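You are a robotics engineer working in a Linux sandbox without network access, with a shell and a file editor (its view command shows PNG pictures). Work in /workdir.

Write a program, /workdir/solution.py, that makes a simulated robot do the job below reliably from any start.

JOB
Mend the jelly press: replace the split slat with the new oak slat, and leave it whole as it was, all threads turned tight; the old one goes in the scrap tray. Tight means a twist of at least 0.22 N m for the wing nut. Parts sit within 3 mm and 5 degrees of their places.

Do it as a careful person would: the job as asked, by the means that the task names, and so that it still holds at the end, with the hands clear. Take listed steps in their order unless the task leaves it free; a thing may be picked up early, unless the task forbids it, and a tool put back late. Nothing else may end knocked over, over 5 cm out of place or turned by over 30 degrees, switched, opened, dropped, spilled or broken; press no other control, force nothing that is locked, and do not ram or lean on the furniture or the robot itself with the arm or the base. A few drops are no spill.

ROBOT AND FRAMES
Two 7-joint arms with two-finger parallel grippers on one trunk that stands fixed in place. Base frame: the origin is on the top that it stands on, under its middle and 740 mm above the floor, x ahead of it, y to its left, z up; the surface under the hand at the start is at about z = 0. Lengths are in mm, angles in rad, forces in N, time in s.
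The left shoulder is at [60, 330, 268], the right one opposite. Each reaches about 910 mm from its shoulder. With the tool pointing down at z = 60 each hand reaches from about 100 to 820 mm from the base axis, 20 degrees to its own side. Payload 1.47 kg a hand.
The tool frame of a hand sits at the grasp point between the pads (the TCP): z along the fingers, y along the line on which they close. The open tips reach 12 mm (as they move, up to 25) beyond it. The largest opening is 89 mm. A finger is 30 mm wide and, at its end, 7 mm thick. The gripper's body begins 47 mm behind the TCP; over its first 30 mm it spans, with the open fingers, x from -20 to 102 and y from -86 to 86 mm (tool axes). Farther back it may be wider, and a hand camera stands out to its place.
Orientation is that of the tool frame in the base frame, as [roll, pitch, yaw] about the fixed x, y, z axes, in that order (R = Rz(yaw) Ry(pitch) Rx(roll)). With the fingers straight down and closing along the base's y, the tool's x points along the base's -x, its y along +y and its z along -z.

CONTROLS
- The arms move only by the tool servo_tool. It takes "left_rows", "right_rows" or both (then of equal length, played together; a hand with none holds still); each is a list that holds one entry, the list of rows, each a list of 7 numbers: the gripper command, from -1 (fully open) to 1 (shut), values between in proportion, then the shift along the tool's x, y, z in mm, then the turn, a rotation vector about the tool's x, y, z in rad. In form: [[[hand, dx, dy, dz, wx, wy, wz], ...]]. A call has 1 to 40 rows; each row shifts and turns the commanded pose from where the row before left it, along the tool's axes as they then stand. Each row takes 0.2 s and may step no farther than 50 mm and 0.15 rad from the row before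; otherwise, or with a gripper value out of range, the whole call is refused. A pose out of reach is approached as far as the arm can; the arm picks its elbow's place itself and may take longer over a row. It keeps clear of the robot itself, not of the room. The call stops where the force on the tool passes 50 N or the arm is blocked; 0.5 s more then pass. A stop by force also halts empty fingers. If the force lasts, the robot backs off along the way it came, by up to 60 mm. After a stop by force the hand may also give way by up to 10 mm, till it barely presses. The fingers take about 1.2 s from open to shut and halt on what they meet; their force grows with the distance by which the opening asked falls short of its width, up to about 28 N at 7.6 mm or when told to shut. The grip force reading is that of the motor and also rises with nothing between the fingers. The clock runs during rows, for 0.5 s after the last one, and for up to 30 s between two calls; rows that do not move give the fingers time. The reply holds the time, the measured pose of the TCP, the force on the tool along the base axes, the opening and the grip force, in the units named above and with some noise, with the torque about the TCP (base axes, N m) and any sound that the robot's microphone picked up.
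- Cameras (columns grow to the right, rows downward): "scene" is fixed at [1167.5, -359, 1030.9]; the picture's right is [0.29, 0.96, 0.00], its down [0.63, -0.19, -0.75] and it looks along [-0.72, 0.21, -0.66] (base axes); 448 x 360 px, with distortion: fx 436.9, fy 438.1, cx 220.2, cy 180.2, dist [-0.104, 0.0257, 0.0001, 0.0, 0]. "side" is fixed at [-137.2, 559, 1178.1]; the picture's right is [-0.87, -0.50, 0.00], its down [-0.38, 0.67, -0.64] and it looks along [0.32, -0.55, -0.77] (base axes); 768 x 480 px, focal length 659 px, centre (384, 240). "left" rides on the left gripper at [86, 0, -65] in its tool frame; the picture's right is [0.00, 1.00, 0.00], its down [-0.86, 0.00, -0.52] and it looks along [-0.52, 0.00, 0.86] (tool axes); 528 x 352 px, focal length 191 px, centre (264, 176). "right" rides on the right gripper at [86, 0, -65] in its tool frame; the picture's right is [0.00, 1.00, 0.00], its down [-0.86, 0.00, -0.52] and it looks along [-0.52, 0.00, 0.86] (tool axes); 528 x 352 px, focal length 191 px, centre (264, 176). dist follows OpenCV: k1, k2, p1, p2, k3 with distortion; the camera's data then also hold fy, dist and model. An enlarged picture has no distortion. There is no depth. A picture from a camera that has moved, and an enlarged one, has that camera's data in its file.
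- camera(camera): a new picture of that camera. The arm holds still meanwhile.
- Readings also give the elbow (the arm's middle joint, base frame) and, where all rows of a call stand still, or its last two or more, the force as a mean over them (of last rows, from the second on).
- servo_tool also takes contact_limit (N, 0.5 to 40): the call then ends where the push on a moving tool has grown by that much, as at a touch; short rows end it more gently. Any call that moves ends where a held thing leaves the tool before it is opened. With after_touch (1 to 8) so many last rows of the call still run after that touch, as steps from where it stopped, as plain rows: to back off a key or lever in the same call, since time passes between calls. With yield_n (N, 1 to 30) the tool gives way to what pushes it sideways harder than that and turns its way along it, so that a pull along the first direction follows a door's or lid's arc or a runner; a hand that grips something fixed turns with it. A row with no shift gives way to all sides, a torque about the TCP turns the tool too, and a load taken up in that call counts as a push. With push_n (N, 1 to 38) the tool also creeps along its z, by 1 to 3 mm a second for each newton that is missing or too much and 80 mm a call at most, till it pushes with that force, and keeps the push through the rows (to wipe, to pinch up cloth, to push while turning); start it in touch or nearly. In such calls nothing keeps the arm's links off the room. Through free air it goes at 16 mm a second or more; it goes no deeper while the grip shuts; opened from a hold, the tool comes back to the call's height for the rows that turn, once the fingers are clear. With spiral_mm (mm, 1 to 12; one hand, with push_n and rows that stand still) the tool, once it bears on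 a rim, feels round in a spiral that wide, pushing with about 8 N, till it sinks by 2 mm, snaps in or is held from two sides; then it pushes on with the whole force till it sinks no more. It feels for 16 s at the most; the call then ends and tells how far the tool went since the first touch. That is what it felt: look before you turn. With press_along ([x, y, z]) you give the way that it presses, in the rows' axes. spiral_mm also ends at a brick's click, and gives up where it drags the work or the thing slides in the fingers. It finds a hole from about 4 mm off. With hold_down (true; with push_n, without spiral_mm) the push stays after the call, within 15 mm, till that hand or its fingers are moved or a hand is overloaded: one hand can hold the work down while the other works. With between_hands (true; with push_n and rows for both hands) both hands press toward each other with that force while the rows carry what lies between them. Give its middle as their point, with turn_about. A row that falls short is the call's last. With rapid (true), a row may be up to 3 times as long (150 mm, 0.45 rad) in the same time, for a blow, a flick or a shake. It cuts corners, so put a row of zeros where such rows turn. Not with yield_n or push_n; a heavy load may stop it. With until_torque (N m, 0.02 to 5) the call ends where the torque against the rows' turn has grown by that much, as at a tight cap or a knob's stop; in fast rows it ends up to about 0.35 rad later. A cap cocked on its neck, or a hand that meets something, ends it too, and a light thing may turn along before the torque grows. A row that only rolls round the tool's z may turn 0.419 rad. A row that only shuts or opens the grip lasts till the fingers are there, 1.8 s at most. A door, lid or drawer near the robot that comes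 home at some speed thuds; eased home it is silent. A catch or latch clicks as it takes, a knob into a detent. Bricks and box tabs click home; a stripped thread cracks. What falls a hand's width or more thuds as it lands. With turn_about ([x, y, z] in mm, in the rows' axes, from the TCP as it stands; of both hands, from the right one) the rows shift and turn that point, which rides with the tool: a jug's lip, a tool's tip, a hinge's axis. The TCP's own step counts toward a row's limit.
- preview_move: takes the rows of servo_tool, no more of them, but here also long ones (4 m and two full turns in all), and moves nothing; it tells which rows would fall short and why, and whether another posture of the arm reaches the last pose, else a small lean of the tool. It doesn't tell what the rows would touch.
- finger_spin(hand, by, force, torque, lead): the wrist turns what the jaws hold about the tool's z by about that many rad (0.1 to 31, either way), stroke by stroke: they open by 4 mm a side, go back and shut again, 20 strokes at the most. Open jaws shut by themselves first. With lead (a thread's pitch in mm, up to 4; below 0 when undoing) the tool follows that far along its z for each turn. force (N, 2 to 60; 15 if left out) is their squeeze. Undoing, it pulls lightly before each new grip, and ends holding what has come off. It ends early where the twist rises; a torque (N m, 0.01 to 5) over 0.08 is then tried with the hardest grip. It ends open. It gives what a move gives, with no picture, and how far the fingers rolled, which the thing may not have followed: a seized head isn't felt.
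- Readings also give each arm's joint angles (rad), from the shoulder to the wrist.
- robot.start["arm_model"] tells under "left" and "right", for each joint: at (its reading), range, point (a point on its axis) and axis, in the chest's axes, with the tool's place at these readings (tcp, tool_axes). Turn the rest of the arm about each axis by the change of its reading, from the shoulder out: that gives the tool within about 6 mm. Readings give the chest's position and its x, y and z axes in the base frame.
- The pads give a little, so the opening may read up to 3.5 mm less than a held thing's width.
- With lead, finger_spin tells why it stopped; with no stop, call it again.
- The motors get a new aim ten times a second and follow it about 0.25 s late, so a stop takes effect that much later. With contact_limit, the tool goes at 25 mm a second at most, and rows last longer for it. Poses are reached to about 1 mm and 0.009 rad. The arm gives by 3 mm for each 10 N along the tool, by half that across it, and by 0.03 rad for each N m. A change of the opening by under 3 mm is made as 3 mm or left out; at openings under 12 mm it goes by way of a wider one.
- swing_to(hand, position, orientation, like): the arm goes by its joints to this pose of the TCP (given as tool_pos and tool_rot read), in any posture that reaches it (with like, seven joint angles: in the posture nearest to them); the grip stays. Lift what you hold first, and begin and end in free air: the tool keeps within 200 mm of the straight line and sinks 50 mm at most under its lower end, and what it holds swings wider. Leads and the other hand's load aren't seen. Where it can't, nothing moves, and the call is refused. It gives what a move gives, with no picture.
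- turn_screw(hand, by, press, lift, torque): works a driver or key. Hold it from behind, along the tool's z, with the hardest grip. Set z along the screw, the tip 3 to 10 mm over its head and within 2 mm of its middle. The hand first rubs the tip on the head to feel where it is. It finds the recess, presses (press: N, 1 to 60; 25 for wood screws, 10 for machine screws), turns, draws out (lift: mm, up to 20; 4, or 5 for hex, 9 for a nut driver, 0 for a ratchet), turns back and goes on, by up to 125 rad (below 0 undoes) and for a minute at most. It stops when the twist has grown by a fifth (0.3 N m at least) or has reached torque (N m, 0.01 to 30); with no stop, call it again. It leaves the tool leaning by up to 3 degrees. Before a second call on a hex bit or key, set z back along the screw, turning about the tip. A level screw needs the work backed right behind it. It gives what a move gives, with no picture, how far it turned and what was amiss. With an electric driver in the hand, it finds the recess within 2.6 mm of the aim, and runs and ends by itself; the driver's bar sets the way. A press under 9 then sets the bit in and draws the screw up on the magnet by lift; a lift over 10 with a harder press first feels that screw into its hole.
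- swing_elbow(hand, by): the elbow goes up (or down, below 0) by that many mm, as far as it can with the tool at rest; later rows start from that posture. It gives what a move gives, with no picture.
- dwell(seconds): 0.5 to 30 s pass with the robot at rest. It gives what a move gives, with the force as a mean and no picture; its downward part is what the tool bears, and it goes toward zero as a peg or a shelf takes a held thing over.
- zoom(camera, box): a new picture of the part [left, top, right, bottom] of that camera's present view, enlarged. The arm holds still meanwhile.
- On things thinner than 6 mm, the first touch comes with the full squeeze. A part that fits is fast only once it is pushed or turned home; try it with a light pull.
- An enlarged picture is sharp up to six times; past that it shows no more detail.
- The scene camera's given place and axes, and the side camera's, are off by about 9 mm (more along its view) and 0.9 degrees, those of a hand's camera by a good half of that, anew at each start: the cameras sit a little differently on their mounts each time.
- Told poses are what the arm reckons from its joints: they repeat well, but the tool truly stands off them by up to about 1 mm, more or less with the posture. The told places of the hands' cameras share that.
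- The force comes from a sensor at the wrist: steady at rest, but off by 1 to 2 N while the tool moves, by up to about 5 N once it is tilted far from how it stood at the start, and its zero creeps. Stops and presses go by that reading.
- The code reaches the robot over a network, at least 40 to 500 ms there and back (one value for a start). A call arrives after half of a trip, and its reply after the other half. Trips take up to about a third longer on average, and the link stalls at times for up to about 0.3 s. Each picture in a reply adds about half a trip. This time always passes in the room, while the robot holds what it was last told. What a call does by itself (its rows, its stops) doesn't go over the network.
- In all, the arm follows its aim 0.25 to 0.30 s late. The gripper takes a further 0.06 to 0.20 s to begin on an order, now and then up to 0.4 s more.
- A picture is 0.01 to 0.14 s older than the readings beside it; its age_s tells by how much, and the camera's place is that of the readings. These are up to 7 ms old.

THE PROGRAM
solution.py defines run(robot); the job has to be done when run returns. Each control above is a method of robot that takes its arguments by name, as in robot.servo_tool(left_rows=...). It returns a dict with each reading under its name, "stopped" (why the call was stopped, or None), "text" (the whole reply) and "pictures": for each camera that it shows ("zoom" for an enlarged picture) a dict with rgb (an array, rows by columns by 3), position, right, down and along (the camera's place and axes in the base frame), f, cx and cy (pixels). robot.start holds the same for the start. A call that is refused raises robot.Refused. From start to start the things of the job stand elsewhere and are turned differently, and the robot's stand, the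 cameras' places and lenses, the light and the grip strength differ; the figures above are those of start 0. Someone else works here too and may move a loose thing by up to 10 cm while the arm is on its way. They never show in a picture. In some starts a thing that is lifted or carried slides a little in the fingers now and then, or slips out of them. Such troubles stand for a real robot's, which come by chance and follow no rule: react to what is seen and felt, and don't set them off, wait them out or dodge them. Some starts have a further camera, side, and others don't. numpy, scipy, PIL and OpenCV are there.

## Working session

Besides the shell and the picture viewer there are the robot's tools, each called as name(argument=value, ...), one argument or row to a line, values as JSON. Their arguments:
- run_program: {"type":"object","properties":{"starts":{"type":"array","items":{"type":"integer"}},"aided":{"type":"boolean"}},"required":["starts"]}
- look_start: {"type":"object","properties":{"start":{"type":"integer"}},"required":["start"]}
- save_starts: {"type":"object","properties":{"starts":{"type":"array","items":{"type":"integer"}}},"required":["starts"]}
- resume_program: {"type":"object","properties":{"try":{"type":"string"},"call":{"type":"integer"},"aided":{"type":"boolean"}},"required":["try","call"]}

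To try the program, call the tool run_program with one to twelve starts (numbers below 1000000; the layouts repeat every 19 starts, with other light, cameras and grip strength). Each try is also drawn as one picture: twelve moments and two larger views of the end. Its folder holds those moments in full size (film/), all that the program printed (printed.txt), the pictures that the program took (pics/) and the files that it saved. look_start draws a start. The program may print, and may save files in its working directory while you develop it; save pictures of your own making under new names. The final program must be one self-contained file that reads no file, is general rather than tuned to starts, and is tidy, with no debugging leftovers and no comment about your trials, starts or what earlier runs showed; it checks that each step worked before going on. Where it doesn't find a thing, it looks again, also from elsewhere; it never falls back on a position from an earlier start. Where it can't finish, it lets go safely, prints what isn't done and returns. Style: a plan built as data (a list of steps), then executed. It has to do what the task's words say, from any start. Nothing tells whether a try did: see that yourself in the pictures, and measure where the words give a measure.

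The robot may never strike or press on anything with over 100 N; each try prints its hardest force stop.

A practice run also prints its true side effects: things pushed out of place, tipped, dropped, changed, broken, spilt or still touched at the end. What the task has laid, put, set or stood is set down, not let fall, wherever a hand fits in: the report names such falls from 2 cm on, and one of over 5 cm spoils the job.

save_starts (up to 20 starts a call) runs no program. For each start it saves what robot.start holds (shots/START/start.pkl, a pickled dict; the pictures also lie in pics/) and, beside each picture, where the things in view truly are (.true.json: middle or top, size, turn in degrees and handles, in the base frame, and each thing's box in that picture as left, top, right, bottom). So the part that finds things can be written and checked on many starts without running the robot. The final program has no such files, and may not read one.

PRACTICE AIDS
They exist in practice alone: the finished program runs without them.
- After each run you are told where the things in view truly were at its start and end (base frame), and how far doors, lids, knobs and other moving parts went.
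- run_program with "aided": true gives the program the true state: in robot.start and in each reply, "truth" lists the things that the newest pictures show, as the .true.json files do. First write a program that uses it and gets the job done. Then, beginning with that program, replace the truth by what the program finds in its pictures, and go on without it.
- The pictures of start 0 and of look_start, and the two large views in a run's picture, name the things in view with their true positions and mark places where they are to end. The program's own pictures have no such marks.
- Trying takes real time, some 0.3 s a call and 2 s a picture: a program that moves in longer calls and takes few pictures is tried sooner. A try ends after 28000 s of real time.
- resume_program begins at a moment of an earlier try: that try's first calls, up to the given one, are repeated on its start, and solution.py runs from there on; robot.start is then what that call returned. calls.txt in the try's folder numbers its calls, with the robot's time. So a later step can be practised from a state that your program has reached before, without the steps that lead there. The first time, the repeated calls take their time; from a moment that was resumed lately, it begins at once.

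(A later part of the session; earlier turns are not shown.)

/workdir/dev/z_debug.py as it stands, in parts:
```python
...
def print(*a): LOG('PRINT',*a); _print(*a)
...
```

```bash
cd /workdir && cat src/g_job.py
```

```text
# ---------------------------------------------------------------- the job

GOOD_FIT = 0.45         # the share of a thing's edges that has to be seen
TRIES = 8               # for each part that is moved
TIGHT = 0.55            # N m at the wrist, well over the 0.22 that a wing nut needs
STROKE_OPENING = 46.0   # wide enough for the fingers to turn round the wings


class Job:
    """What the robot can do with the things of the scene."""

    def __init__(self, robot):
        self.robot = robot
        self.hand, self.idle_hand = Hand(robot, "right"), Hand(robot, "left")
        self.eyes = Eyes(robot, self.hand)
        self.scene = Scene()
        self.misses = []

    @property
    def held(self):
        return next((thing for thing in self.scene.things if thing.carrier is self.hand), None)

    # ------------------------------------------------------------ getting about

    def relief(self, margin, *without):
        return Relief(self.scene, self.scene.apart_from(self.hand, *without), margin)

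    def route(self, goal):
        """Poses along a low way to a safe height over goal, above the press and wherever loose things may be now."""
        scene, hand = self.scene, self.hand
        relief = Relief(scene, scene.apart_from(hand) + [thing.range for thing in scene.loose], 14)
        points = hand_points(round(hand.width))
        if self.held:
            points = np.vstack([points, moved(self.held.local, self.held.kind.shape.skin())])
        way = [hand.aim, *hand.line(hand.aim, goal, 10, 0.045)]
        needed = np.array([pose[2, 3] + max(0, 20 - relief.headroom(moved(pose, points))) for pose in way])
        apart = np.abs(np.arange(len(way))[:, None] - np.arange(len(way)))
        levels = (needed - 10 * np.maximum(apart - 3, 0)).max(1)
        way = [raised(pose, level - pose[2, 3]) for pose, level in zip(way, levels)]
        end = raised(goal, needed[-1] - goal[2, 3])
        return [*hand.line(hand.aim, way[0]), *way[3:-1:3], way[-1], *hand.line(way[-1], end)]

    def cross(self, goal):
        self.hand.follow(self.route(goal))

    def travel(self, goal):
        """Go to goal from above, feeling the last part of the way down."""
        hand = self.hand
        if span(hand.aim, goal) > 8 or angle_between(hand.aim, goal) > 0.1:
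            self.cross(goal)
        if hand.aim[2, 3] <= goal[2, 3] + 1:
            hand.move(goal)
        elif hand.feel(goal, 8, 5.0):
            raise Trouble("something stood in the way")

    def can_travel(self, *poses):
        way = self.route(poses[0])
        for pose in poses:
            way += self.hand.line(way[-1], pose)
        return self.hand.can_follow(way)

    def can_come_in(self, tool):
        return self.can_travel(tool @ shift(z=-60), tool)

    def lower(self, goal, limit=3.0, step=1.0):
        """Feel toward goal till something bears the hand twice at the same height. Tells whether it does."""
        for _ in range(4):
            height = self.hand.pose[2, 3]
            if not self.hand.feel(goal, limit, step):
                return False
            if height - self.hand.pose[2, 3] < 1.0:
                break
        return True

    def withdraw(self, height=330):
        hand = self.hand
        hand.play(hand.line(hand.aim, raised(hand.aim, max(0, height - hand.aim[2, 3]))))

    def unwind(self):
        """The arm's joints drift toward their ends as it works. Where they have gone far, swing them back."""
        hand = self.hand
        if hand.drift > 1.0:
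            self.withdraw(420)
            with contextlib.suppress(self.robot.Refused):
                hand.swing(hand.vantage(hand.pose[:3, 3], 420, 0.0))

    # ------------------------------------------------------------ finding things

    def look_at(self, points, wrist, height=300):
        """A picture of the points from above."""
        self.cross(self.hand.vantage(points.mean(0), height, wrist))
        return self.eyes.picture(points, 20)

    def fit_near(self, thing, pictures, play, reach=12.0):
        """Fit the thing, with what rides on it, near where it is thought to be."""
        shape, others, kind = self.scene.body(thing), self.scene.apart_from(thing), thing.kind
        play = play if kind.looks else (*play[:5], 1e-6)
        fit = best_fit(pictures, shape, [(0, thing.pose)], play, 2.0, others, kind.colour)
        if fit.share < 0.62:
            step, pivot = max(reach / 6, 1.0), shift(*thing.middle)
            ways = turns(moved(inverse(pivot) @ thing.pose, shape.points), step, 1.0 if kind.looks else 0)
            found = scan(pictures, shape, [pivot @ way @ inverse(pivot) @ thing.pose for way in ways],
                         grid(reach, step), step)
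            fit = max(fit, best_fit(pictures, shape, found, play, step, others, kind.colour, 3), key=lambda f: f.share)
        if kind is SLAT and tilt_of(fit.pose) > 1:
            fit = max(fit, refine(pictures, shape, fit.pose @ END_FOR_END, play, others), key=lambda f: f.share)
        return fit

    def spot(self, thing, pictures):
        """Update the thing's pose if the pictures show it about where it was. Tells whether they do."""
        grounded = self.scene.grounded(thing.pose)
        if thing in self.scene.loose and tilt_of(thing.pose) < 0.05 and abs(grounded[2, 3] - thing.pose[2, 3]) < 2.5:
            thing.put(grounded)
        fit = self.fit_near(thing, pictures, thing.play)
        if fit.share >= GOOD_FIT:
            thing.update(fit.pose)
        return fit.share >= GOOD_FIT

    def candidates(self, thing, shape, pictures, places, step, tilt=0, spin=0):
        """(score, pose) for the shape resting that way on the ground within 70 mm of the places."""
        scene, found, rest = self.scene, [], shape.resting(turn(x=deg(tilt)) @ turn(z=deg(spin)))
        ways = turns(moved(rest, shape.points), step, 2 * np.pi if tilt else np.pi * bool(thing.kind.looks))
        skins = [moved(pose, other.skin()) for other, pose in scene.apart_from(thing)]
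        taken = cKDTree(np.vstack([np.empty((0, 3)), *skins]))
        for place in places:
            origin = np.r_[place[:2], scene.ground(place)]
            spots = origin + grid(70, step)
            spots[:, 2] = scene.ground(spots)
            spots = spots[taken.query(spots + moved(rest, shape.middle))[0] > 7]
            poses = [shift(*origin) @ way @ rest for way in ways]
            found += scan(pictures, shape, poses, spots - origin, step, thing.kind.colour)
        return found

    def search(self, thing, pictures, places, step, shape=None):
        """The best fit of the thing standing upright near the places."""
        shape = shape or self.scene.body(thing)
        found = self.candidates(thing, shape, pictures, places, step)
        return best_fit(pictures, shape, found, ON_LEVEL, step, self.scene.apart_from(thing), thing.kind.colour)

    def search_fallen(self, thing, pictures, places, guess):
        """The best fit of a part that may lie any way near the places, or may have come down on its seat."""
        scene, kind, others = self.scene, thing.kind, self.scene.apart_from(thing)
        step = 2.5 if kind is NUT else 3.5
        groups = [self.candidates(thing, kind.shape, pictures, places, step, *rest) for rest in kind.rests]
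        if thing in scene.seats:
            offsets = np.vstack([grid(24, step) + height * UP for height in np.arange(0, 40, 4)])
            spins = turns(kind.shape.points, step, np.pi if kind is NUT else 0.3 * bool(kind.looks))
            poses = [scene.seat_of(thing) @ shift(*kind.shape.middle) @ turn(*tilt) @ spin @ shift(*-kind.shape.middle)
                     for tilt in grid(0.3, 0.15) for spin in spins]
            groups.append(scan(pictures, kind.shape, poses, offsets, step, kind.colour))
        found = [(np.inf, guess), *(find for group in groups for find in distinct(group, kind.shape, step, 5))]
        fit = best_fit(pictures, kind.shape, found, FREE, step, others, kind.colour, 25)
        upright = refine(pictures, kind.shape, scene.grounded(fit.pose), NEARLY_LEVEL, others, (4, 2.5, 1.5, 0.8, 0.5))
        return upright if tilt_of(fit.pose) < 0.15 and upright.share > 0.8 * fit.share > 0 else fit

    def sightings(self, thing, everywhere):
        """Fits of the thing where it was, then round about, then all over the table. A glimpse earns a closer look."""
        scene, last = self.scene, thing.middle
        yield self.fit_near(thing, [self.look_at(thing.points, 0.0)], thing.play)
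        areas = moved(scene.board.pose, grid(BOARD_HALF + 50, 250))
        areas = sorted(areas, key=lambda area: np.linalg.norm(area - last))
        for round_, area in enumerate([last, last, *areas * everywhere]):
            places, corners = (np.c_[area[:2] + oblong(half, half), np.full(4, BOARD_TOP)] for half in (60, 120))
            pictures = [self.look_at(corners, wrist) for wrist in ((-1.6, 1.5) if round_ % 2 else (0.0, -2.6))]
            if not thing.kind.grips:
                yield self.search(thing, pictures, places, 3 if thing is scene.holder else 6)
            elif (glimpse := self.search_fallen(thing, pictures, places, thing.pose)).share > 0.25:
                points = moved(glimpse.pose, thing.kind.shape.points)
                pictures = [self.look_at(points, wrist, 220) for wrist in ((0.0, 1.5) if round_ % 2 else (-2.6, -1.0))]
                yield self.search_fallen(thing, pictures, [points.mean(0)], glimpse.pose)

    def find(self, thing, everywhere=True):
        """Look for the thing, and tell whether it was found."""
        scene = self.scene
        for fit in self.sightings(thing, everywhere):
            weakest = 0.25 if thing is scene.split_slat or fit.share > 0.68 else 0.37
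            if fit.share > GOOD_FIT and fit.weakest > weakest and fit.count > 80:
                scene.settle(thing, fit.pose)
                return True
        return False

    def require(self, thing):
        if not self.find(thing):
            raise Lost(f"the {thing.name} was not found")

    def review(self, thing):
        """After a mishap, back off and see anew where everything is."""
        scene = self.scene
        if not self.held:
            self.hand.grip(thing.grip.opening)
        self.withdraw()
        self.unwind()
        if thing.carrier is None:
            self.require(thing)
        self.require(scene.base)
        if thing.carrier is scene.base:
            self.require(thing)
        for other in scene.loose:
            if other is not thing:
                self.find(other, everywhere=False)

    def overview(self, round_):
        """Two pictures that cover the table, taken from other places in each round."""
        pictures = []
        for place in ([(300, 80), (300, -260)], [(380, -120), (300, 200)], [(240, -60), (380, -380)])[round_]:
            self.withdraw()
            self.hand.move(self.hand.vantage(place, 430, (-2.4, 2.4, 0.0)[round_]))
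            pictures.append(self.eyes.picture())
        return pictures

    def survey(self):
        """Find the board and the press, and calibrate the camera on the press."""
        scene = self.scene
        self.idle_hand.move(pointing((260, 520, 450), 0))
        self.hand.grip(FULL_OPENING)
        for round_ in range(3):
            pictures = self.overview(round_)
            self.find_board(pictures)
            press = self.search(scene.base, pictures, moved(scene.board.pose, grid(BOARD_HALF - 20, 130)), 10)
            if press.count:
                scene.base.put(facing_right(press.pose))
                if self.calibrate(pictures) and self.find_board(pictures):
                    return
            scene.base.put(None)
        raise Trouble("the press was not found")

    def find_board(self, pictures):
        """Take over the board's likeliest pose. Tells whether the pictures bear it out."""
        ways = [standing(320, -30, 0, -np.pi / 2) @ way for way in turns(BOARD.shape.points, 12, np.pi / 2)]
        found = scan(pictures, BOARD.shape, ways, grid((150, 220), 12), 12)
        fit = best_fit(pictures, BOARD.shape, found, ON_LEVEL, 12, self.scene.apart_from())
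        self.scene.board.put(fit.pose)
        return fit.share > GOOD_FIT

    def calibrate(self, overview):
        """Find the camera's true mount from views of the press all round. Tells whether they agree."""
        base = self.scene.base
        press, pictures, fits = self.scene.body(base), [], []
        poses = [base.pose @ way for way in turns(press.points, 3, 0.4)]
        offsets = np.vstack([grid(45, 3) + height * UP for height in np.arange(-30, 31, 4)])
        for wrist in (-2.35, -0.8, 0.8, 2.35):
            view = [self.look_at(moved(base.pose, press.points), wrist, 320)]
            fit = best_fit(view, press, scan(view, press, poses, offsets, 3), FREE, 3, tries=3)
            pictures += view
            fits.append(refine(view, press, fit.pose, FREE, (), (4, 3, 2, 1)).pose)
        guess, mount = reconcile(pictures, fits, press.skin(30), base.pose)
        for picture in pictures + overview:
            picture.camera = picture.told @ mount
        (pose,), mount = adjust(pictures + overview, [(press, guess)], [(20, 20, 1e-3, 0.005, 0.005, 0.3)],
                                (4, 4, 3, 2, 1.5, 1, 0.7, 0.5), calibrate=True)
        agree = min(judge([picture], press, pose).share for picture in pictures) > GOOD_FIT
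        if agree:
            self.eyes.mount = mount
            base.put(pose)
        return agree

    def find_tray(self):
        scene = self.scene
        places = moved(scene.board.pose, grid(BOARD_HALF + 110, 130))
        for round_ in (1, 0, 2):
            fit = self.search(scene.tray, self.overview(round_), places, 8)
            if fit.share > GOOD_FIT:
                return scene.tray.put(fit.pose)
        raise Trouble("the scrap tray was not found")

    def find_new_slat(self):
        """The new slat stands in a holder somewhere on the board."""
        scene = self.scene
        both = Shape.joined(SLAT_SHAPE, [(HOLDER.shape, np.eye(4))])
        for wrist, along in itertools.product((2.2, -1.9, 0.8, -0.6), (170, -170)):
            places = moved(scene.board.pose, grid((130, 70), 130) + [along, 0, 0])
            picture = self.look_at(np.concatenate([places + offset for offset in grid(50, 50)]), wrist, 330)
            fit = self.search(scene.new_slat, [picture], places, 3, both)
            if fit.share > 0.52 and fit.count > 100:
                scene.new_slat.put(facing_right(fit.pose))
                return scene.holder.put(fit.pose)
        raise Trouble("the new slat was not found")

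    def find_split_slat(self):
        """The split slat is the grey one among the oak ones."""
        scene = self.scene
        for wrist in (-2.0, 1.0, -0.5, 2.5):
            picture = self.look_at(np.concatenate([slat.points for slat in scene.slats]), wrist, 290)
            if not self.spot(scene.base, [picture]):
                self.require(scene.base)
                continue
< truncated lines 287-461 >
... *without), moved(rest, thing.kind.shape.skin(200))
        grips = [thing.grip, thing.grip.then] if thing.askew else [thing.grip]
        hands = [moved(rest @ grip.pose, hand_points(grip.opening, thing.askew)) for grip in grips]
        room = np.vstack([outline, *hands])
        foot = np.linalg.norm(outline[outline[:, 2] < 3, :2], axis=1).max()
        places = moved(scene.board.pose, grid(BOARD_HALF + 190 - foot, 12))
        places[:, 2] = scene.ground(places)
        places = places[(np.abs(scene.beyond_board(places)) > foot + 10) & (places[:, 0] > 150)]
        cost = np.linalg.norm(places[:, :2] - thing.pose[:2, 3], axis=1) + 40 * (scene.beyond_board(places) > 0)
        yaw = split_yaw(thing.pose @ thing.grip.pose)[0] - split_yaw(rest @ thing.grip.pose)[0]
        options = sorted((cost[k] + 13 * abs(j), k, j) for k in range(len(places)) for j in range(-6, 6))
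        kept, offered = cKDTree(self.room_to_keep(thing)), []
        for margin, farthest, gap in ((20, 600, 25), (14, 640, 22), (8, 655, 15), (6, 665, -1)):
            relief = Relief(scene, others, margin)
            open_ground = relief.under(places) <= places[:, 2] + 1
            for _, k, j in options:
                if not open_ground[k]:
                    continue
                pose = standing(*places[k], yaw + j * np.pi / 6)
                if (all(self.at_ease(pose @ rest @ grip.pose, farthest) for grip in grips)
                        and relief.admits(moved(pose, room), pose[2, 3])
                        and kept.query(moved(pose, outline))[0].min() > gap
                        and all(span(pose, other) > 40 or angle_between(pose, other) > 1 for other in offered)):
                    offered.append(pose)
                    yield pose

    def park(self, thing):
        """Put the held thing down on free ground."""
        rest, then = thing.grip.rest, thing.grip.then
        place = next((place for place in itertools.islice(self.parking_places(thing), 30)
                      if self.can_travel(place @ rest @ inverse(thing.local))
                      and (not then or self.can_come_in(place @ rest @ then.pose))), None)
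        if place is None:
            self.make_room(thing)
            raise Trouble(f"there was no room for the {thing.name}")
        self.cross(place @ rest @ inverse(thing.local))
        self.measure_held(thing)
        pose = place @ turn(z=yaw_of(inverse(place) @ thing.pose @ inverse(rest))) @ rest
        tool = pose @ inverse(thing.local)
        self.travel(raised(tool, 12 + 8 * thing.askew))
        if not self.lower(raised(tool, -6), step=1.5):
            raise Trouble(f"nothing bore the {thing.name}")
        self.release(thing)
        thing.put(pose)
        if not self.spot(thing, [self.eyes.picture(thing.points)]):
            raise Trouble(f"the {thing.name} did not stay where it was put")

    def make_room(self, thing):
        """Put a big part back in its seat for now, and move the nuts out of its way."""
        if thing in self.scene.big_parts and not thing.askew:
            self.refit(thing)
            for nut in self.scene.nuts:
                self.bring(nut, self.park)

    def tray_poses(self):
        """Tool poses that lay a slat, held by its top, into the tray: the best first."""
        tray, relief = self.scene.tray, self.relief(10, self.scene.tray, self.scene.split_slat)
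        options = []
        for angle in np.arange(24) * np.pi / 12:
            slat = tray.pose @ turn(z=angle) @ shift(-35, 0, TRAY_FLOOR + 10) @ turn(y=deg(68))
            tool = slat @ SLAT.grips[0].pose
            heading = np.arctan2(tool[1, 2], tool[0, 2]) - self.hand.bearing(tool)
            room = relief.headroom(moved(tool, hand_points(24)))
            options.append((abs(wrap(heading - 0.7)) + abs(np.sin(angle)) + max(0, 4 - room), tool))
        return [tool for cost, tool in sorted(options, key=lambda option: option[0]) if cost < 6]

    def scrap(self, slat):
        """Lay the held slat in the tray."""
        scene, hand = self.scene, self.hand
        if not self.spot(scene.tray, [self.look_at(scene.tray.points, -1.2, 230)]):
            self.require(scene.tray)
        self.measure_held(slat)
        slide = inverse(slat.local @ slat.grip.pose)[2, 3]
        tools = (tool @ shift(z=slide) for tool in self.tray_poses())
        tool = next((tool for tool in tools if self.can_travel(raised(tool, -10))), None)
        if tool is None:
            raise Trouble("the hand cannot get into the tray")
        self.travel(raised(tool, 15))
        if not self.lower(raised(tool, -12)):
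            raise Trouble("the tray's floor was not felt")
        slat.put(slat.pose)
        hand.grip(13)
        hand.grip(24)
        hand.move(raised(hand.aim, 140), 20)
        fit = self.search_fallen(slat, [self.look_at(scene.tray.points, wrist, 200) for wrist in (-1.2, 0.4)],
                                 [scene.tray.pose[:3, 3]], slat.pose)
        if fit.share > 0.3:
            scene.settle(slat, fit.pose)
        if slat.carrier is not scene.tray:
            raise Trouble(f"the {slat.name} was not seen in the tray")

    # ------------------------------------------------------------ putting things in their seats

    def aim_at(self, thing, seat):
        """From just above the seat, measure where the press stands and how the thing is held."""
        scene, base = self.scene, self.scene.base
        if not self.spot(base, [self.eyes.picture(base.points)]):
            raise Trouble("the press was not where it had been")
        picture = self.eyes.picture(np.vstack([thing.points, moved(base.pose @ seat, 5 * UP)]), 15)
        self.measure_held(thing, picture)
        if thing.kind is NUT:
            stud = BASE.shape.around(seat[:3, 3], 12)
            others = [*scene.apart_from(base), (YOKE.shape, scene.yoke.pose)]
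            fit = refine([picture], stud, base.pose, (2, 2, 0.3, 1e-5, 1e-5, 1e-5), others)
            if fit.share >= GOOD_FIT:
                base.put(fit.pose)

    def insert(self, thing, seat):
        """Bring the held thing down into its seat. Where it meets the rim, try the likeliest place not yet tried."""
        base, hand, (_, hover, depth, slack) = self.scene.base, self.hand, thing.kind.fitting
        seat = seat @ self.best_way(thing, base.pose @ seat, inverse(thing.local))

        def tool(height, offset=(0, 0, 0)):
            return base.pose @ seat @ shift(*offset) @ shift(z=height) @ inverse(thing.local)

        def place():
            return (inverse(base.pose @ seat) @ thing.pose)[:3, 3]

        self.travel(tool(hover))
        self.aim_at(thing, seat)
        hand.trim(1.0)
        hand.move(tool(hover - 2))
        if hand.feel(tool(depth + 4), 4, 3.0):
            self.measure_held(thing)
        offsets = grid(4 * slack, slack / 3)
        covers = np.exp(-(np.linalg.norm(offsets - offsets[:, None], axis=2) / slack) ** 4)
        chance = 1 / (1 + (np.linalg.norm(offsets, axis=1) / slack) ** 2) ** 2
        for attempt in range(20):
            offset = offsets[np.argmax(covers @ chance)]
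            hand.trim(0.5)
            hand.move(tool(depth + 3, offset))
            self.lower(tool(-4, offset))
            if place()[2] > 1.5 and (attempt % 3 == 1 or abs(place()[2] - depth) > 1.5):
                self.measure_held(thing)
            if 1.5 < place()[2] < depth - 2:
                self.lower(tool(-4, offset), 8)
            if place()[2] < 1.5:
                return self.release(thing, base)
            chance *= 1 - 0.85 * np.exp(-(np.linalg.norm((offsets - place())[:, :2], axis=1) / slack) ** 4)
        hand.move(tool(hover))
        raise Trouble(f"the {thing.name} would not go into its place")

    def check_seated(self, thing, picture):
        seat = self.scene.seat_of(thing)
        thing.put(seat @ turn(z=yaw_of(inverse(seat) @ thing.pose)), self.scene.base)
        fit = self.fit_near(thing, [picture], IN_SEAT, 3)
        miss = inverse(thing.pose) @ fit.pose
        if fit.share < GOOD_FIT or np.linalg.norm(miss[:3, 3]) > 2.8 or tilt_of(miss) > deg(4):
            raise Trouble(f"the {thing.name} does not sit in its place")
        thing.put(thing.pose @ turn(z=yaw_of(miss)), self.scene.base)

    def refit(self, thing):
        self.insert(thing, self.scene.seats[thing])
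        self.check_seated(thing, self.eyes.picture(thing.points))

    # ------------------------------------------------------------ the wing nuts

    def start_strokes(self, nut, way):
        """Bring the fingers round the nut so that the wrist has room for half a turn that way (1 undoes)."""
        hand = self.hand
        self.locate(nut)
        hand.grip(STROKE_OPENING)
        tool = nut.pose @ nut.grip.pose
        middle = wrap(hand.wrist_angle(tool) - way * np.pi / 2, np.pi)
        wrist = np.clip(middle, np.pi / 2 - WRIST_LIMIT, WRIST_LIMIT - np.pi / 2) + way * np.pi / 2
        tool = tool @ turn(z=wrist - hand.wrist_angle(tool))
        hand.roll(hand.wrist_angle(hand.aim) - wrist)
        self.close_in(nut, tool)
        return tool

    def stroke_back(self, tool):
        hand = self.hand
        hand.grip(STROKE_OPENING)
        hand.follow(hand.rolled(hand.wrist + wrap(hand.wrist_angle(hand.aim) - hand.wrist) - hand.wrist_angle(tool)))
        hand.settle(tool, 1.0)

    def unscrew(self, nut):
        """Turn the nut back by half turns till it comes away at a light pull."""
        hand, base = self.hand, self.scene.base
        tool = self.start_strokes(nut, 1)
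        for _ in range(24):
            self.squeeze(nut)
            if hand.roll(np.pi, THREAD_PITCH / 2):
                raise Trouble(f"the {nut.name} would not turn")
            tool = raised(tool, THREAD_PITCH / 2)
            nut.put(raised(nut.pose, THREAD_PITCH / 2), base)
            if nut.local[2, 3] > self.scene.seats[nut][2, 3] + THREAD_LENGTH - 2:
                end = hand.aim
                if not hand.feel(raised(end, 4), 3, 1.0):
                    nut.put(hand.pose @ inverse(nut.grip.pose))
                    self.hold(nut)
                    return hand.move(raised(hand.aim, 12), 6)
                hand.move(end)
            self.stroke_back(tool)
        raise Trouble(f"the {nut.name} did not come off")

    def screw_on(self, nut):
        """Set the held nut on its stud and turn it down till it is tight."""
        stud = self.scene.seat_of(nut)
        tool = pointing(stud[:3, 3], self.hand.bearing(stud) - np.pi / 2)
        self.insert(nut, self.scene.seats[nut] @ standing(0, 0, THREAD_LENGTH, yaw_of(tool @ nut.local) - yaw_of(stud)))
        self.tighten(nut)
        self.check_seated(nut, self.eyes.picture(nut.points))

    def tighten(self, nut):
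        hand, base, seat = self.hand, self.scene.base, self.scene.seats[nut]
        tool = self.start_strokes(nut, -1)
        for _ in range(24):
            zero = hand.twist
            self.squeeze(nut)
            if hand.roll(-np.pi, -THREAD_PITCH / 2, 0.25, until_torque=0.15):
                firm = 0
                while firm < 2 and hand.wrist < WRIST_LIMIT + 0.08 and not hand.roll(-0.05):
                    firm += hand.twist - zero > TIGHT
                if firm == 2:
                    nut.put(nut.pose @ turn(z=yaw_of(hand.pose @ DOWN) - yaw_of(nut.pose) + deg(20)), base)
                    hand.grip(STROKE_OPENING)
                    return hand.move(raised(hand.aim, 50), 10)
            sink = np.clip(nut.local[2, 3] - seat[2, 3], 0, THREAD_PITCH / 2)
            tool = raised(tool, -sink)
            nut.put(raised(nut.pose, -sink), base)
            self.stroke_back(tool)
        raise Trouble(f"the {nut.name} did not come tight")

    # ------------------------------------------------------------ steps

    def bring(self, thing, deliver):
        """Fetch the thing and deliver it. Where something goes wrong, look round and start over."""
        scene = self.scene
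        for attempt in range(TRIES):
            try:
                if attempt:
                    self.review(thing)
                self.unwind()
                if thing.carrier is not scene.tray:
                    self.fetch(thing)
                    deliver(thing)
                return
            except (Trouble, self.robot.Refused) as trouble:
                print(f"{thing.name}: {trouble}")
                self.misses.append(thing.pose @ thing.grip.pose)
                if isinstance(trouble, Dropped):
                    thing.put(scene.grounded(thing.pose))
        raise Trouble(f"the {thing.name} could not be brought")

    def inspect(self):
        """Look the mended press over."""
        scene = self.scene
        picture = self.look_at(scene.base.points, -1.0, 320)
        if not self.spot(scene.base, [picture]):
            raise Trouble("the press does not look whole")

    def finish(self):
        """Set down whatever is still held, and take the hand clear."""
        hand, thing = self.hand, self.held
        with contextlib.suppress(Trouble, Lost, self.robot.Refused):
            if thing:
                self.park(thing)
        with contextlib.suppress(Trouble, self.robot.Refused):
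            if hand.least_width:
                self.lower(raised(hand.aim, -hand.aim[2, 3]), 5, 5.0)
        hand.grip(max(hand.opening, hand.width + 20 * (hand.opening == 0)))
        self.withdraw()


def plan(job):
    """The steps, each as its name, an action and what that acts on."""
    scene = job.scene
    first, second = scene.nuts
    return [
        ("find the press", job.survey),
        ("find the scrap tray", job.find_tray),
        ("find the new slat", job.find_new_slat),
        ("take off the first wing nut", job.bring, first, job.park),
        ("take off the second wing nut", job.bring, second, job.park),
        ("take off the yoke", job.bring, scene.yoke, job.park),
        ("take off the collar", job.bring, scene.collar, job.park),
        ("take off the hoop", job.bring, scene.hoop, job.park),
        ("find the split slat", job.find_split_slat),
        ("lay the split slat in the scrap tray", job.bring, scene.split_slat, job.scrap),
        ("put in the new slat", job.bring, scene.new_slat, job.refit),
        ("put the hoop back", job.bring, scene.hoop, job.refit),
        ("put the collar back", job.bring, scene.collar, job.refit),
        ("put the yoke back", job.bring, scene.yoke, job.refit),
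        ("screw the second wing nut on tight", job.bring, second, job.screw_on),
        ("screw the first wing nut on tight", job.bring, first, job.screw_on),
        ("look the press over", job.inspect),
    ]


def run(robot):
    job = Job(robot)
    steps = plan(job)
    for index, (_, action, *arguments) in enumerate(steps):
        try:
            action(*arguments)
        except (Trouble, Lost, robot.Refused) as trouble:
            print(f"Stopped: {trouble}. Not done: " + "; ".join(step[0] for step in steps[index:]))
            break
    job.finish()
```

```bash
cd /workdir && cat src/e_arm.py; cat /tmp/probe.py; cat build.sh; cat runs/047_start227/printed.txt
```

```text
# ---------------------------------------------------------------- the arm

SHOULDERS = {"left": np.array([60.0, 330.0]), "right": np.array([60.0, -330.0])}
FULL_OPENING = 89.0
WRIST_LIMIT = 2.9


def pointing(position, yaw):
    """A tool pose with the fingers down; at yaw 0 the camera is on the robot's side."""
    return standing(*position, yaw) @ DOWN


def split_yaw(tool):
    """A tool's orientation as a yaw and the lean that is left."""
    upright = tool @ DOWN
    yaw = np.arctan2(upright[1, 0] - upright[0, 1], upright[0, 0] + upright[1, 1])
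    return yaw, rotvec(turn(z=-yaw) @ upright)


class Hand:
    """One arm: its commanded pose (aim), its readings and its moves."""

    def __init__(self, robot, side):
        self.robot, self.side, self.shoulder = robot, side, SHOULDERS[side]
        self.reply = robot.start
        self.aim = self.pose
        self.opening = FULL_OPENING
        self.least_width = None

    def reading(self, name):
        return np.array(self.reply[f"{self.side}_{name}"], float)

    @property
    def pose(self):
        pose = shift(*self.reading("tool_pos"))
        pose[:3, :3] = Rotation.from_euler("xyz", self.reading("tool_rot")).as_matrix()
        return pose

    @property
    def width(self):
        return float(self.reading("grip_width"))

    @property
    def wrist(self):
        return self.reading("joint angles")[6]

    @property
    def drift(self):
        """How far the shoulder's joints are from the plain posture, in which the elbow is in line with the tool."""
        first, _, third = self.reading("joint angles")[:3]
        return max(abs(first - self.bearing(self.pose)), abs(third))

    def bearing(self, tool):
        x, y = tool[:2, 3] - self.shoulder
        return np.arctan2(y, x)

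    def distance(self, tool):
        return np.linalg.norm(tool[:2, 3] - self.shoulder)

    def wrist_angle(self, tool):
        """About where the last joint stands when the tool, pointing down, has this pose."""
        return wrap(self.bearing(tool) - split_yaw(tool)[0] - np.pi)

    def reaches(self, tool, nearest=150, farthest=690):
        return nearest < self.distance(tool) < farthest and abs(self.wrist_angle(tool)) < WRIST_LIMIT

    def vantage(self, point, height, wrist):
        """A tool pose over the point, or as near to that as the arm gets with ease, with the last joint at wrist."""
        offset = np.array([np.clip(point[0], 220 + 0.3 * max(point[1], 0), 430), point[1]]) - self.shoulder
        distance = np.clip(np.linalg.norm(offset), 230, np.sqrt(665 ** 2 - (height - 40) ** 2))
        over = shift(*(self.shoulder + unit(offset) * distance), height)
        return pointing(over[:3, 3], self.bearing(over) - wrist - np.pi)

    def can_follow(self, poses):
        """Whether the arm could go from where it is through these poses."""
        rows = self.rows(self.aim, poses[::-(len(poses) // 40 + 1)][::-1])
        return "short" not in self.robot.preview_move(**{f"{self.side}_rows": [rows]})["text"]

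    def line(self, start, goal, step=42.0, swing=0.14):
        """Poses along the straight way, but round the shoulder, turning the way that the wrist allows."""
        (yaw, lean), (last_yaw, last_lean) = split_yaw(start), split_yaw(goal)
        wrist, spin = self.wrist_angle(start), wrap(last_yaw - yaw)
        if start is self.aim:
            wrist = self.wrist + wrap(wrist - self.wrist)
        wrist += self.bearing(goal) - self.bearing(start) - spin
        if abs(wrist) > np.pi and abs(spin) > 0.02:
            spin += 2 * np.pi * np.sign(wrist)
        way, bend = goal[:3, 3] - start[:3, 3], last_lean - lean

        def between(t):
            pose = standing(*(start[:3, 3] + way * t), yaw + spin * t) @ turn(*(lean + bend * t)) @ DOWN
            shortfall = min(self.distance(start), self.distance(goal), 260) - self.distance(pose)
            return shift(*max(shortfall, 0) * unit(pose[:2, 3] - self.shoulder)) @ pose

        speed = 20 * np.linalg.norm(np.diff([between(t)[:3, 3] for t in np.linspace(0, 1, 21)], axis=0), axis=1).max()
        count = int(np.ceil(max(speed / step - 1e-6, (abs(spin) + np.linalg.norm(bend)) / swing, 1)))
        return [between(t) for t in np.arange(1, count + 1) / count]

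    def rows(self, start, poses):
        steps = [inverse(a) @ b for a, b in zip([start, *poses], poses)]
        return [[1 - 2 * self.opening / FULL_OPENING, *step[:3, 3].tolist(), *rotvec(step).tolist()] for step in steps]

    def play(self, poses, **options):
        """Send the tool through the poses. Tells whether it was stopped on the way."""
        for first in range(0, len(poses), 40):
            part = poses[first:first + 40]
            self.reply = self.robot.servo_tool(**{f"{self.side}_rows": [self.rows(self.aim, part)]}, **options)
            miss = inverse(part[-1]) @ self.pose
            stopped = bool(self.reply["stopped"]) or np.linalg.norm(np.r_[miss[:3, 3] / 8, rotvec(miss) / 0.06]) > 1
            self.aim = self.pose if stopped else part[-1]
            if self.least_width and self.width < self.least_width:
                self.least_width = None
                raise Dropped("it slipped out of the fingers")
            if stopped:
                return True
        return False

    def follow(self, poses):
        """A move through free air."""
        if self.play(poses):
            raise Trouble("the arm was held up on its way")
        if np.linalg.norm((self.aim - self.pose)[:3, 3]) > 3:
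            self.trim(1.0)

    def move(self, goal, step=42.0):
        self.follow(self.line(self.aim, goal, step))

    def swing(self, goal):
        """Go to goal by the joints, ending in the plain posture."""
        orientation = Rotation.from_matrix(goal[:3, :3]).as_euler("xyz")
        plain = [float(self.bearing(goal)), 0.0, 0.0, 1.6, 0.0, 1.6, float(self.wrist_angle(goal))]
        self.reply = self.robot.swing_to(hand=self.side, position=goal[:3, 3].tolist(),
                                         orientation=orientation.tolist(), like=plain)
        self.aim = self.pose

    def settle(self, goal, within=0.8):
        """Move to goal, and correct where the tool stays farther off than that."""
        self.move(goal)
        for _ in range(3):
            if np.linalg.norm((goal - self.pose)[:3, 3]) < within:
                break
            self.trim(0.6)
            self.move(goal)

    def trim(self, share):
        """Take a share of the tool's present error into account in the moves that follow."""
        error = inverse(self.aim) @ self.pose
        self.aim = self.aim @ shift(*(share * error[:3, 3])) @ turn(*(share * rotvec(error)))

    def feel(self, goal, limit, step=4.0):
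        """Move toward goal till the push grows by limit. Tells whether it touched something."""
        return self.play(self.line(self.aim, goal, step), contact_limit=limit)

    def rolled(self, angle, rise=0.0, swing=0.4):
        """Poses that turn the tool about its own axis, anticlockwise from above, rising as they turn."""
        count = int(abs(angle) / swing) + 1
        return [self.aim @ shift(z=-rise * t) @ turn(z=-angle * t) for t in np.arange(1, count + 1) / count]

    def roll(self, angle, rise=0.0, swing=0.4, **options):
        return self.play(self.rolled(angle, rise, swing), **options)

    def grip(self, opening):
        self.least_width = None
        if opening != self.opening:
            self.opening = opening
            self.play([self.aim])

    @property
    def twist(self):
        """The torque about the vertical."""
        return self.reading("ft_torque")[2]




def run(robot):
    a = robot.dwell(seconds=0.5); robot_start = a
    class R:
        start = a
        def __getattr__(s, n): return getattr(robot, n)
    hand = Hand(R(), "right")
    def nuts():
        return [t for t in robot.camera(camera="scene").get("truth", []) + robot.camera(camera="right").get("truth", [])
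                if t["name"] == "wing nut" and "centre" in t]
    seen = {tuple(t["centre"]): t for t in nuts()}
    for c, t in seen.items():
        def yaw_now():
            return sorted({u["yaw"] for u in nuts() if np.hypot(u["centre"][0] - c[0], u["centre"][1] - c[1]) < 8})
        tool = min((pointing((c[0], c[1], 219.5), deg(t["yaw"]) + k * np.pi) for k in (0, 1)), key=lambda p: abs(hand.wrist_angle(p)))
        hand.grip(46); hand.move(raised(hand.aim, 330 - hand.aim[2, 3])); hand.move(raised(tool, 110)); hand.settle(raised(tool, 25)); hand.feel(tool, 5, 3.0)
        zero = hand.twist; hand.grip(0)
        out = []
        for _ in range(25):
            hand.roll(-0.025); out.append(round(hand.twist - zero, 2))
            if out[-1] > 0.27: break
        hand.grip(46)
        print("nut", c, "yaw before", t["yaw"], "tightening", out, "yaw after", yaw_now())
        hand.settle(tool); zero = hand.twist; hand.grip(0); out = []
        for _ in range(24):
            hand.roll(0.04); out.append(round(hand.twist - zero, 2))
        hand.grip(46)
        print("   loosening", out, "yaw after", yaw_now())
        hand.move(raised(hand.aim, 110))
#!/bin/bash
cd /workdir; cat src/[a-y]_*.py "$@" > solution.py; python -c "import solution"
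second wing nut: the second wing nut would not turn
second wing nut: the second wing nut would not turn
```

```bash
cd /workdir && ls runs/047_start227 runs/047_start227/pics runs/047_start227/film; sed -n 287,462p src/g_job.py; sed -n 140,182p runs/047_start227/calls.txt
```

```text
runs/047_start227:
calls.txt
film
film.png
pics
printed.txt
solution.py

runs/047_start227/film:
00_0s.png
01_49s.png
02_100s.png
03_145s.png
04_203s.png
05_282s.png
06_433s.png
07_595s.png
08_738s.png
09_864s.png
10_1068s.png
11_1231s.png

runs/047_start227/pics:
000_left.json
000_left.png
000_right.json
000_right.png
000_scene.json
000_scene.png
000_side.json
000_side.png
005_right.json
005_right.png
008_right.json
008_right.png
011_zoom.json
011_zoom.png
013_zoom.json
013_zoom.png
016_zoom.json
016_zoom.png
019_zoom.json
019_zoom.png
023_right.json
023_right.png
026_right.json
026_right.png
029_zoom.json
029_zoom.png
035_zoom.json
035_zoom.png
138_zoom.json
138_zoom.png
147_zoom.json
147_zoom.png
151_zoom.json
151_zoom.png
251_zoom.json
251_zoom.png
253_zoom.json
253_zoom.png
256_zoom.json
256_zoom.png
258_zoom.json
258_zoom.png
260_zoom.json
260_zoom.png
262_zoom.json
262_zoom.png
266_zoom.json
266_zoom.png
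279_zoom.json
279_zoom.png
281_zoom.json
281_zoom.png
283_zoom.json
283_zoom.png
285_zoom.json
285_zoom.png
287_zoom.json
287_zoom.png
290_zoom.json
290_zoom.png
294_zoom.json
294_zoom.png
317_zoom.json
317_zoom.png
326_zoom.json
326_zoom.png
331_zoom.json
331_zoom.png
341_zoom.json
341_zoom.png
349_zoom.json
349_zoom.png
354_zoom.json
354_zoom.png
362_zoom.json
362_zoom.png
370_zoom.json
370_zoom.png
376_zoom.json
376_zoom.png
383_zoom.json
383_zoom.png
392_zoom.json
392_zoom.png
394_zoom.json
394_zoom.png
399_zoom.json
399_zoom.png
407_zoom.json
407_zoom.png
408_zoom.json
408_zoom.png
419_zoom.json
419_zoom.png
421_zoom.json
421_zoom.png
429_zoom.json
429_zoom.png
440_zoom.json
440_zoom.png
441_zoom.json
441_zoom.png
452_zoom.json
452_zoom.png
457_zoom.json
457_zoom.png
468_zoom.json
468_zoom.png
469_zoom.json
469_zoom.png
480_zoom.json
480_zoom.png
485_zoom.json
485_zoom.png
493_zoom.json
493_zoom.png
494_zoom.json
494_zoom.png
505_zoom.json
505_zoom.png
510_zoom.json
510_zoom.png
520_zoom.json
520_zoom.png
521_zoom.json
521_zoom.png
532_zoom.json
532_zoom.png
537_zoom.json
537_zoom.png
545_zoom.json
545_zoom.png
546_zoom.json
546_zoom.png
559_zoom.json
559_zoom.png
650_zoom.json
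650_zoom.png
655_zoom.json
655_zoom.png
664_zoom.json
664_zoom.png
665_zoom.json
665_zoom.png
677_zoom.json
677_zoom.png
768_zoom.json
768_zoom.png
770_zoom.json
770_zoom.png
            colours = [picture.colours(picture.surface(SLAT_SHAPE, slat.pose, scene.apart_from(slat)))
                       for slat in scene.slats]
            warmth = [np.median(rgb[:, 0] - rgb[:, 2]) if len(rgb) else np.inf for rgb in colours]
            greyest, second = np.argsort(warmth)[:2]
            if warmth[greyest] < 0.6 * warmth[second]:
                slat = scene.slats.pop(greyest)
                scene.things.remove(slat)
                scene.seats[scene.new_slat] = scene.seats[scene.split_slat] = scene.seats.pop(slat)
                return scene.split_slat.put(slat.pose, scene.base)
        raise Trouble("no slat looked split")

    # ------------------------------------------------------------ taking things

    def best_way(self, thing, pose, grasp):
        """The least turn that leaves the thing, at pose in the press, looking the same and gives the hand room."""
        relief, points = self.relief(4, thing), hand_points(thing.grip.opening)

        def cost(way):
            tool = pose @ way @ grasp
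            return (np.linalg.norm(rotvec(way)) + 50 * (not self.hand.reaches(tool))
                    + max(0, 280 - self.idle_hand.distance(tool @ shift(z=-300))) / 20
                    + max(0, -relief.headroom(moved(tool, points[points[:, 2] < -30]))))

        ways = sorted(thing.likenesses(), key=cost)
        return next((way for way in ways[:12] if self.can_come_in(pose @ way @ grasp)), ways[0])

    def grips_for(self, thing):
        """Grips for a loose thing as it lies: the plainest and roomiest first."""
        relief, floor, options = self.relief(3, thing), thing.points[:, 2].min(), []
        for grip in thing.possible_grips():
            tool, fingers = thing.pose @ grip.pose, hand_points(grip.width)
            lift = max(0, floor + 1.5 - moved(tool, fingers)[:, 2].min())
            tool, tilt, lean = raised(tool, lift), tilt_of(tool @ DOWN), tilt_of(grip.pose @ DOWN)
            if lift > 18 or tilt > deg(62) or moved(grip.rest @ grip.pose, fingers)[:, 2].min() < -11:
                continue
            grip = grip._replace(pose=inverse(thing.pose) @ tool, then=grip.then or (grip if lift > 3.5 else None))
            points = hand_points(grip.opening, tilt > 0.2)
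            room = min(relief.headroom(moved(tool @ shift(z=-back), points)) for back in (0, 25, 50))
            tried = sum(span(tool, other) < 15 and angle_between(tool, other) < 0.5 for other in self.misses)
            cost = (tilt + 2 * lean + 3 * (lean > deg(85)) + (grip.then is not None) * (3 + 4 * abs(tool[2, 1]))
                    + 0.3 * angle_between(grip.pose, thing.grip.pose)
                    + max(0, -1 - room) + 4 * tried + 20 * (not self.hand.reaches(tool)))
            options.append((cost, grip))
        return [grip for _, grip in sorted(options, key=lambda option: option[0])]

    def choose_grip(self, thing):
        if thing.carrier is self.scene.base:
            usual = thing.kind.grips[0] if thing.askew else thing.grip
            thing.grip = usual._replace(pose=self.best_way(thing, thing.pose, usual.pose) @ usual.pose)
            return
        grip = next((grip for grip in self.grips_for(thing)[:16] if self.can_come_in(thing.pose @ grip.pose)), None)
        if grip is None:
            raise Trouble(f"the hand cannot get at the {thing.name}")
        thing.grip = grip

    def standoff(self, thing, height):
        """The pose on the way in to the chosen grip from which the tool is so high over the thing."""
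        tool = thing.pose @ thing.grip.pose
        return tool @ shift(z=-max(thing.points[:, 2].max() + height - tool[2, 3], height / 2))

    def locate(self, thing):
        """Bring the open hand over the thing and see exactly how it stands."""
        for _ in range(3):
            self.choose_grip(thing)
            self.hand.grip(thing.grip.opening)
            self.travel(self.standoff(thing, 50))
            expected = thing.pose
            if not self.spot(thing, [self.eyes.picture(thing.points)]):
                break
            if span(expected, thing.pose) < 4 and angle_between(expected, thing.pose) < 0.5:
                return
        raise Trouble(f"the {thing.name} was not where it had been")

    def close_in(self, thing, tool):
        """From its standoff, bring the open fingers round the thing."""
        hand, clear = self.hand, tool @ shift(z=(inverse(tool) @ self.standoff(thing, 30))[2, 3])
        hand.settle(clear)
        if hand.feel(tool, 5, 3.0) and np.linalg.norm((tool - hand.pose)[:3, 3]) > (4 if thing.askew else 2.5):
            hand.move(clear)
            raise Trouble(f"the fingers met something beside the {thing.name}")

    def squeeze(self, thing):
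        hand, opening = self.hand, self.hand.opening
        hand.grip(0)
        if abs(hand.width - thing.grip.width) > 2.5:
            hand.grip(opening)
            raise Trouble(f"the fingers missed the {thing.name}")

    def hold(self, thing):
        """The thing rides with the hand from now on; the pads have centred it between them."""
        thing.put(thing.pose, self.hand)
        thing.local = shift(y=-moved(thing.local @ thing.grip.pose, PAD * UP)[1]) @ thing.local
        self.hand.least_width = 2.0

    def take(self, thing):
        carrier = thing.carrier
        self.locate(thing)
        self.close_in(thing, thing.pose @ thing.grip.pose)
        if thing.on_wing:
            # The fingertips have to go right down to catch the wing that lies on the ground.
            self.hand.grip(thing.grip.width + 6)
            self.hand.feel(raised(self.hand.aim, -6), 2, 0.7)
        self.squeeze(thing)
        self.hold(thing)
        for _ in range(3):
            if not self.hand.feel(raised(self.hand.aim, 28), 15):
                return
        self.release(thing, carrier)
        raise Trouble(f"the {thing.name} would not come out")

    def fetch(self, thing):
        """Get the thing into the hand by its usual grip. A makeshift grip only serves to put it in the open."""
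        for _ in range(4):
            if self.held is thing:
                self.park(thing)
            if thing.kind is NUT and thing.carrier is self.scene.base:
                self.unscrew(thing)
            else:
                self.take(thing)
            if not thing.askew:
                return
        raise Trouble(f"there was no good grip on the {thing.name}")

    def measure_held(self, thing, picture=None):
        """See how the thing sits in the fingers now: it may have slid or swung in them."""
        picture = picture or self.eyes.picture(thing.points, 25 if thing.askew else 15)
        shape, slides = thing.kind.shape, np.outer(np.arange(-16, 4), UP)
        poses, play = [thing.pose], thing.kind.fitting.play
        if thing.askew:
            pads = self.hand.pose @ shift(z=PAD)
            poses = [pads @ turn(y=swing) @ inverse(pads) @ thing.pose for swing in np.linspace(-0.8, 0.8, 41)]
            play = (2, 2, 3, 0.1, 0.1, 0.1)
        if thing.kind is NUT:
            poses = [pose @ way for pose in poses for way in turns(shape.points, 1.5, 0.9)]
        found = [(1, thing.pose), *scan([picture], shape, poses, slides, 1.3)]
        fit = best_fit([picture], shape, found, play, 1.5, self.scene.apart_from(thing), tries=4)
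        if fit.share >= GOOD_FIT:
            thing.put(fit.pose, self.hand)

    def release(self, thing, carrier=None):
        hand = self.hand
        thing.put(thing.pose, carrier)
        hand.grip(hand.width + 6)
        hand.grip(thing.grip.opening)
        hand.move(hand.aim @ shift(z=-30), 10)
        hand.move(raised(hand.aim, 20))

    # ------------------------------------------------------------ putting things down

    def room_to_keep(self, thing):
        """Points that later steps need clear of the thing: the ways to tray and new slat, the bigger parts' places."""
        scene, slat = self.scene, self.scene.new_slat
        if slat not in scene.loose:
            return np.empty((0, 3))
        tools = [*self.tray_poses()[:1], *(slat.pose @ grip.pose for grip in self.grips_for(slat)[:1])]
        room = [moved(raised(tool, height), hand_points(24)) for tool in tools for height in (0, 60)]
        parts = [part for part in scene.big_parts if thing.kind is NUT and part.carrier is scene.base]
        for part in parts:
            self.choose_grip(part)
            part.put(next(self.parking_places(part, *scene.nuts), part.pose))
            room += [part.points, moved(part.pose @ part.grip.pose, hand_points(part.grip.opening))]
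        for part in parts:
            part.put(scene.seat_of(part), scene.base)
        return np.vstack([np.empty((0, 3)), *room])

    def at_ease(self, tool, farthest):
        """Whether the arm gets to this pose near the ground with room to spare."""
        hand = self.hand
        return (hand.reaches(tool, 250, farthest) and hand.reaches(tool @ shift(z=-280), 200, farthest + 10)
                and abs(hand.wrist_angle(tool)) < 2.5 and tool[0, 3] > 150 and self.idle_hand.distance(tool) > 210)

    def parking_places(self, thing, *without):
        """Poses on the board or beside it where thing and hand have room and the ground is flat: the nearest first."""
        scene, hand, rest = self.scene, self.hand, thing.grip.rest
        others, outline = scene.apart_from(hand, thing, *without), moved(rest, thing.kind.shape.skin(200))
        grips = [thing.grip, thing.grip.then] if thing.askew else [thing.grip]
140 252.5 s servo_tool
141 253.5 s servo_tool
142 255.4 s servo_tool
143 257.9 s servo_tool
144 259.5 s servo_tool
145 262.0 s servo_tool
146 263.0 s servo_tool
147 264.0 s servo_tool
148 265.8 s servo_tool
149 268.2 s servo_tool
150 269.9 s servo_tool
151 272.5 s servo_tool
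152 273.5 s servo_tool
153 275.4 s servo_tool
154 277.8 s servo_tool
155 279.4 s servo_tool
156 282.0 s servo_tool
157 283.0 s servo_tool
158 284.6 s servo_tool
159 287.0 s servo_tool
160 288.6 s servo_tool
161 291.1 s servo_tool
162 292.1 s servo_tool
163 293.9 s servo_tool
164 296.3 s servo_tool
165 297.7 s servo_tool
166 300.1 s servo_tool
167 301.1 s servo_tool
168 302.9 s servo_tool
169 306.1 s servo_tool
170 308.6 s servo_tool
171 311.0 s servo_tool
172 312.0 s servo_tool
173 313.8 s servo_tool
174 316.4 s servo_tool
175 317.8 s servo_tool
176 320.3 s servo_tool
177 321.3 s servo_tool
178 322.3 s servo_tool
179 323.9 s servo_tool
180 326.3 s servo_tool
181 327.5 s servo_tool
182 328.5 s servo_tool
```

```bash
cd /workdir && cat > /tmp/probe2.py <<'EOF'


def run(robot):
    print(robot.start["text"])
    for cam in ("scene", "right"):
        r = robot.camera(camera=cam)
        for t in r.get("truth", []):
            print(cam, {k: v for k, v in t.items() if k not in ("box",)})
    robot.zoom(camera="right", box=[200, 120, 330, 230])
EOF
./build.sh /tmp/probe2.py
```

```text
(no output)
```

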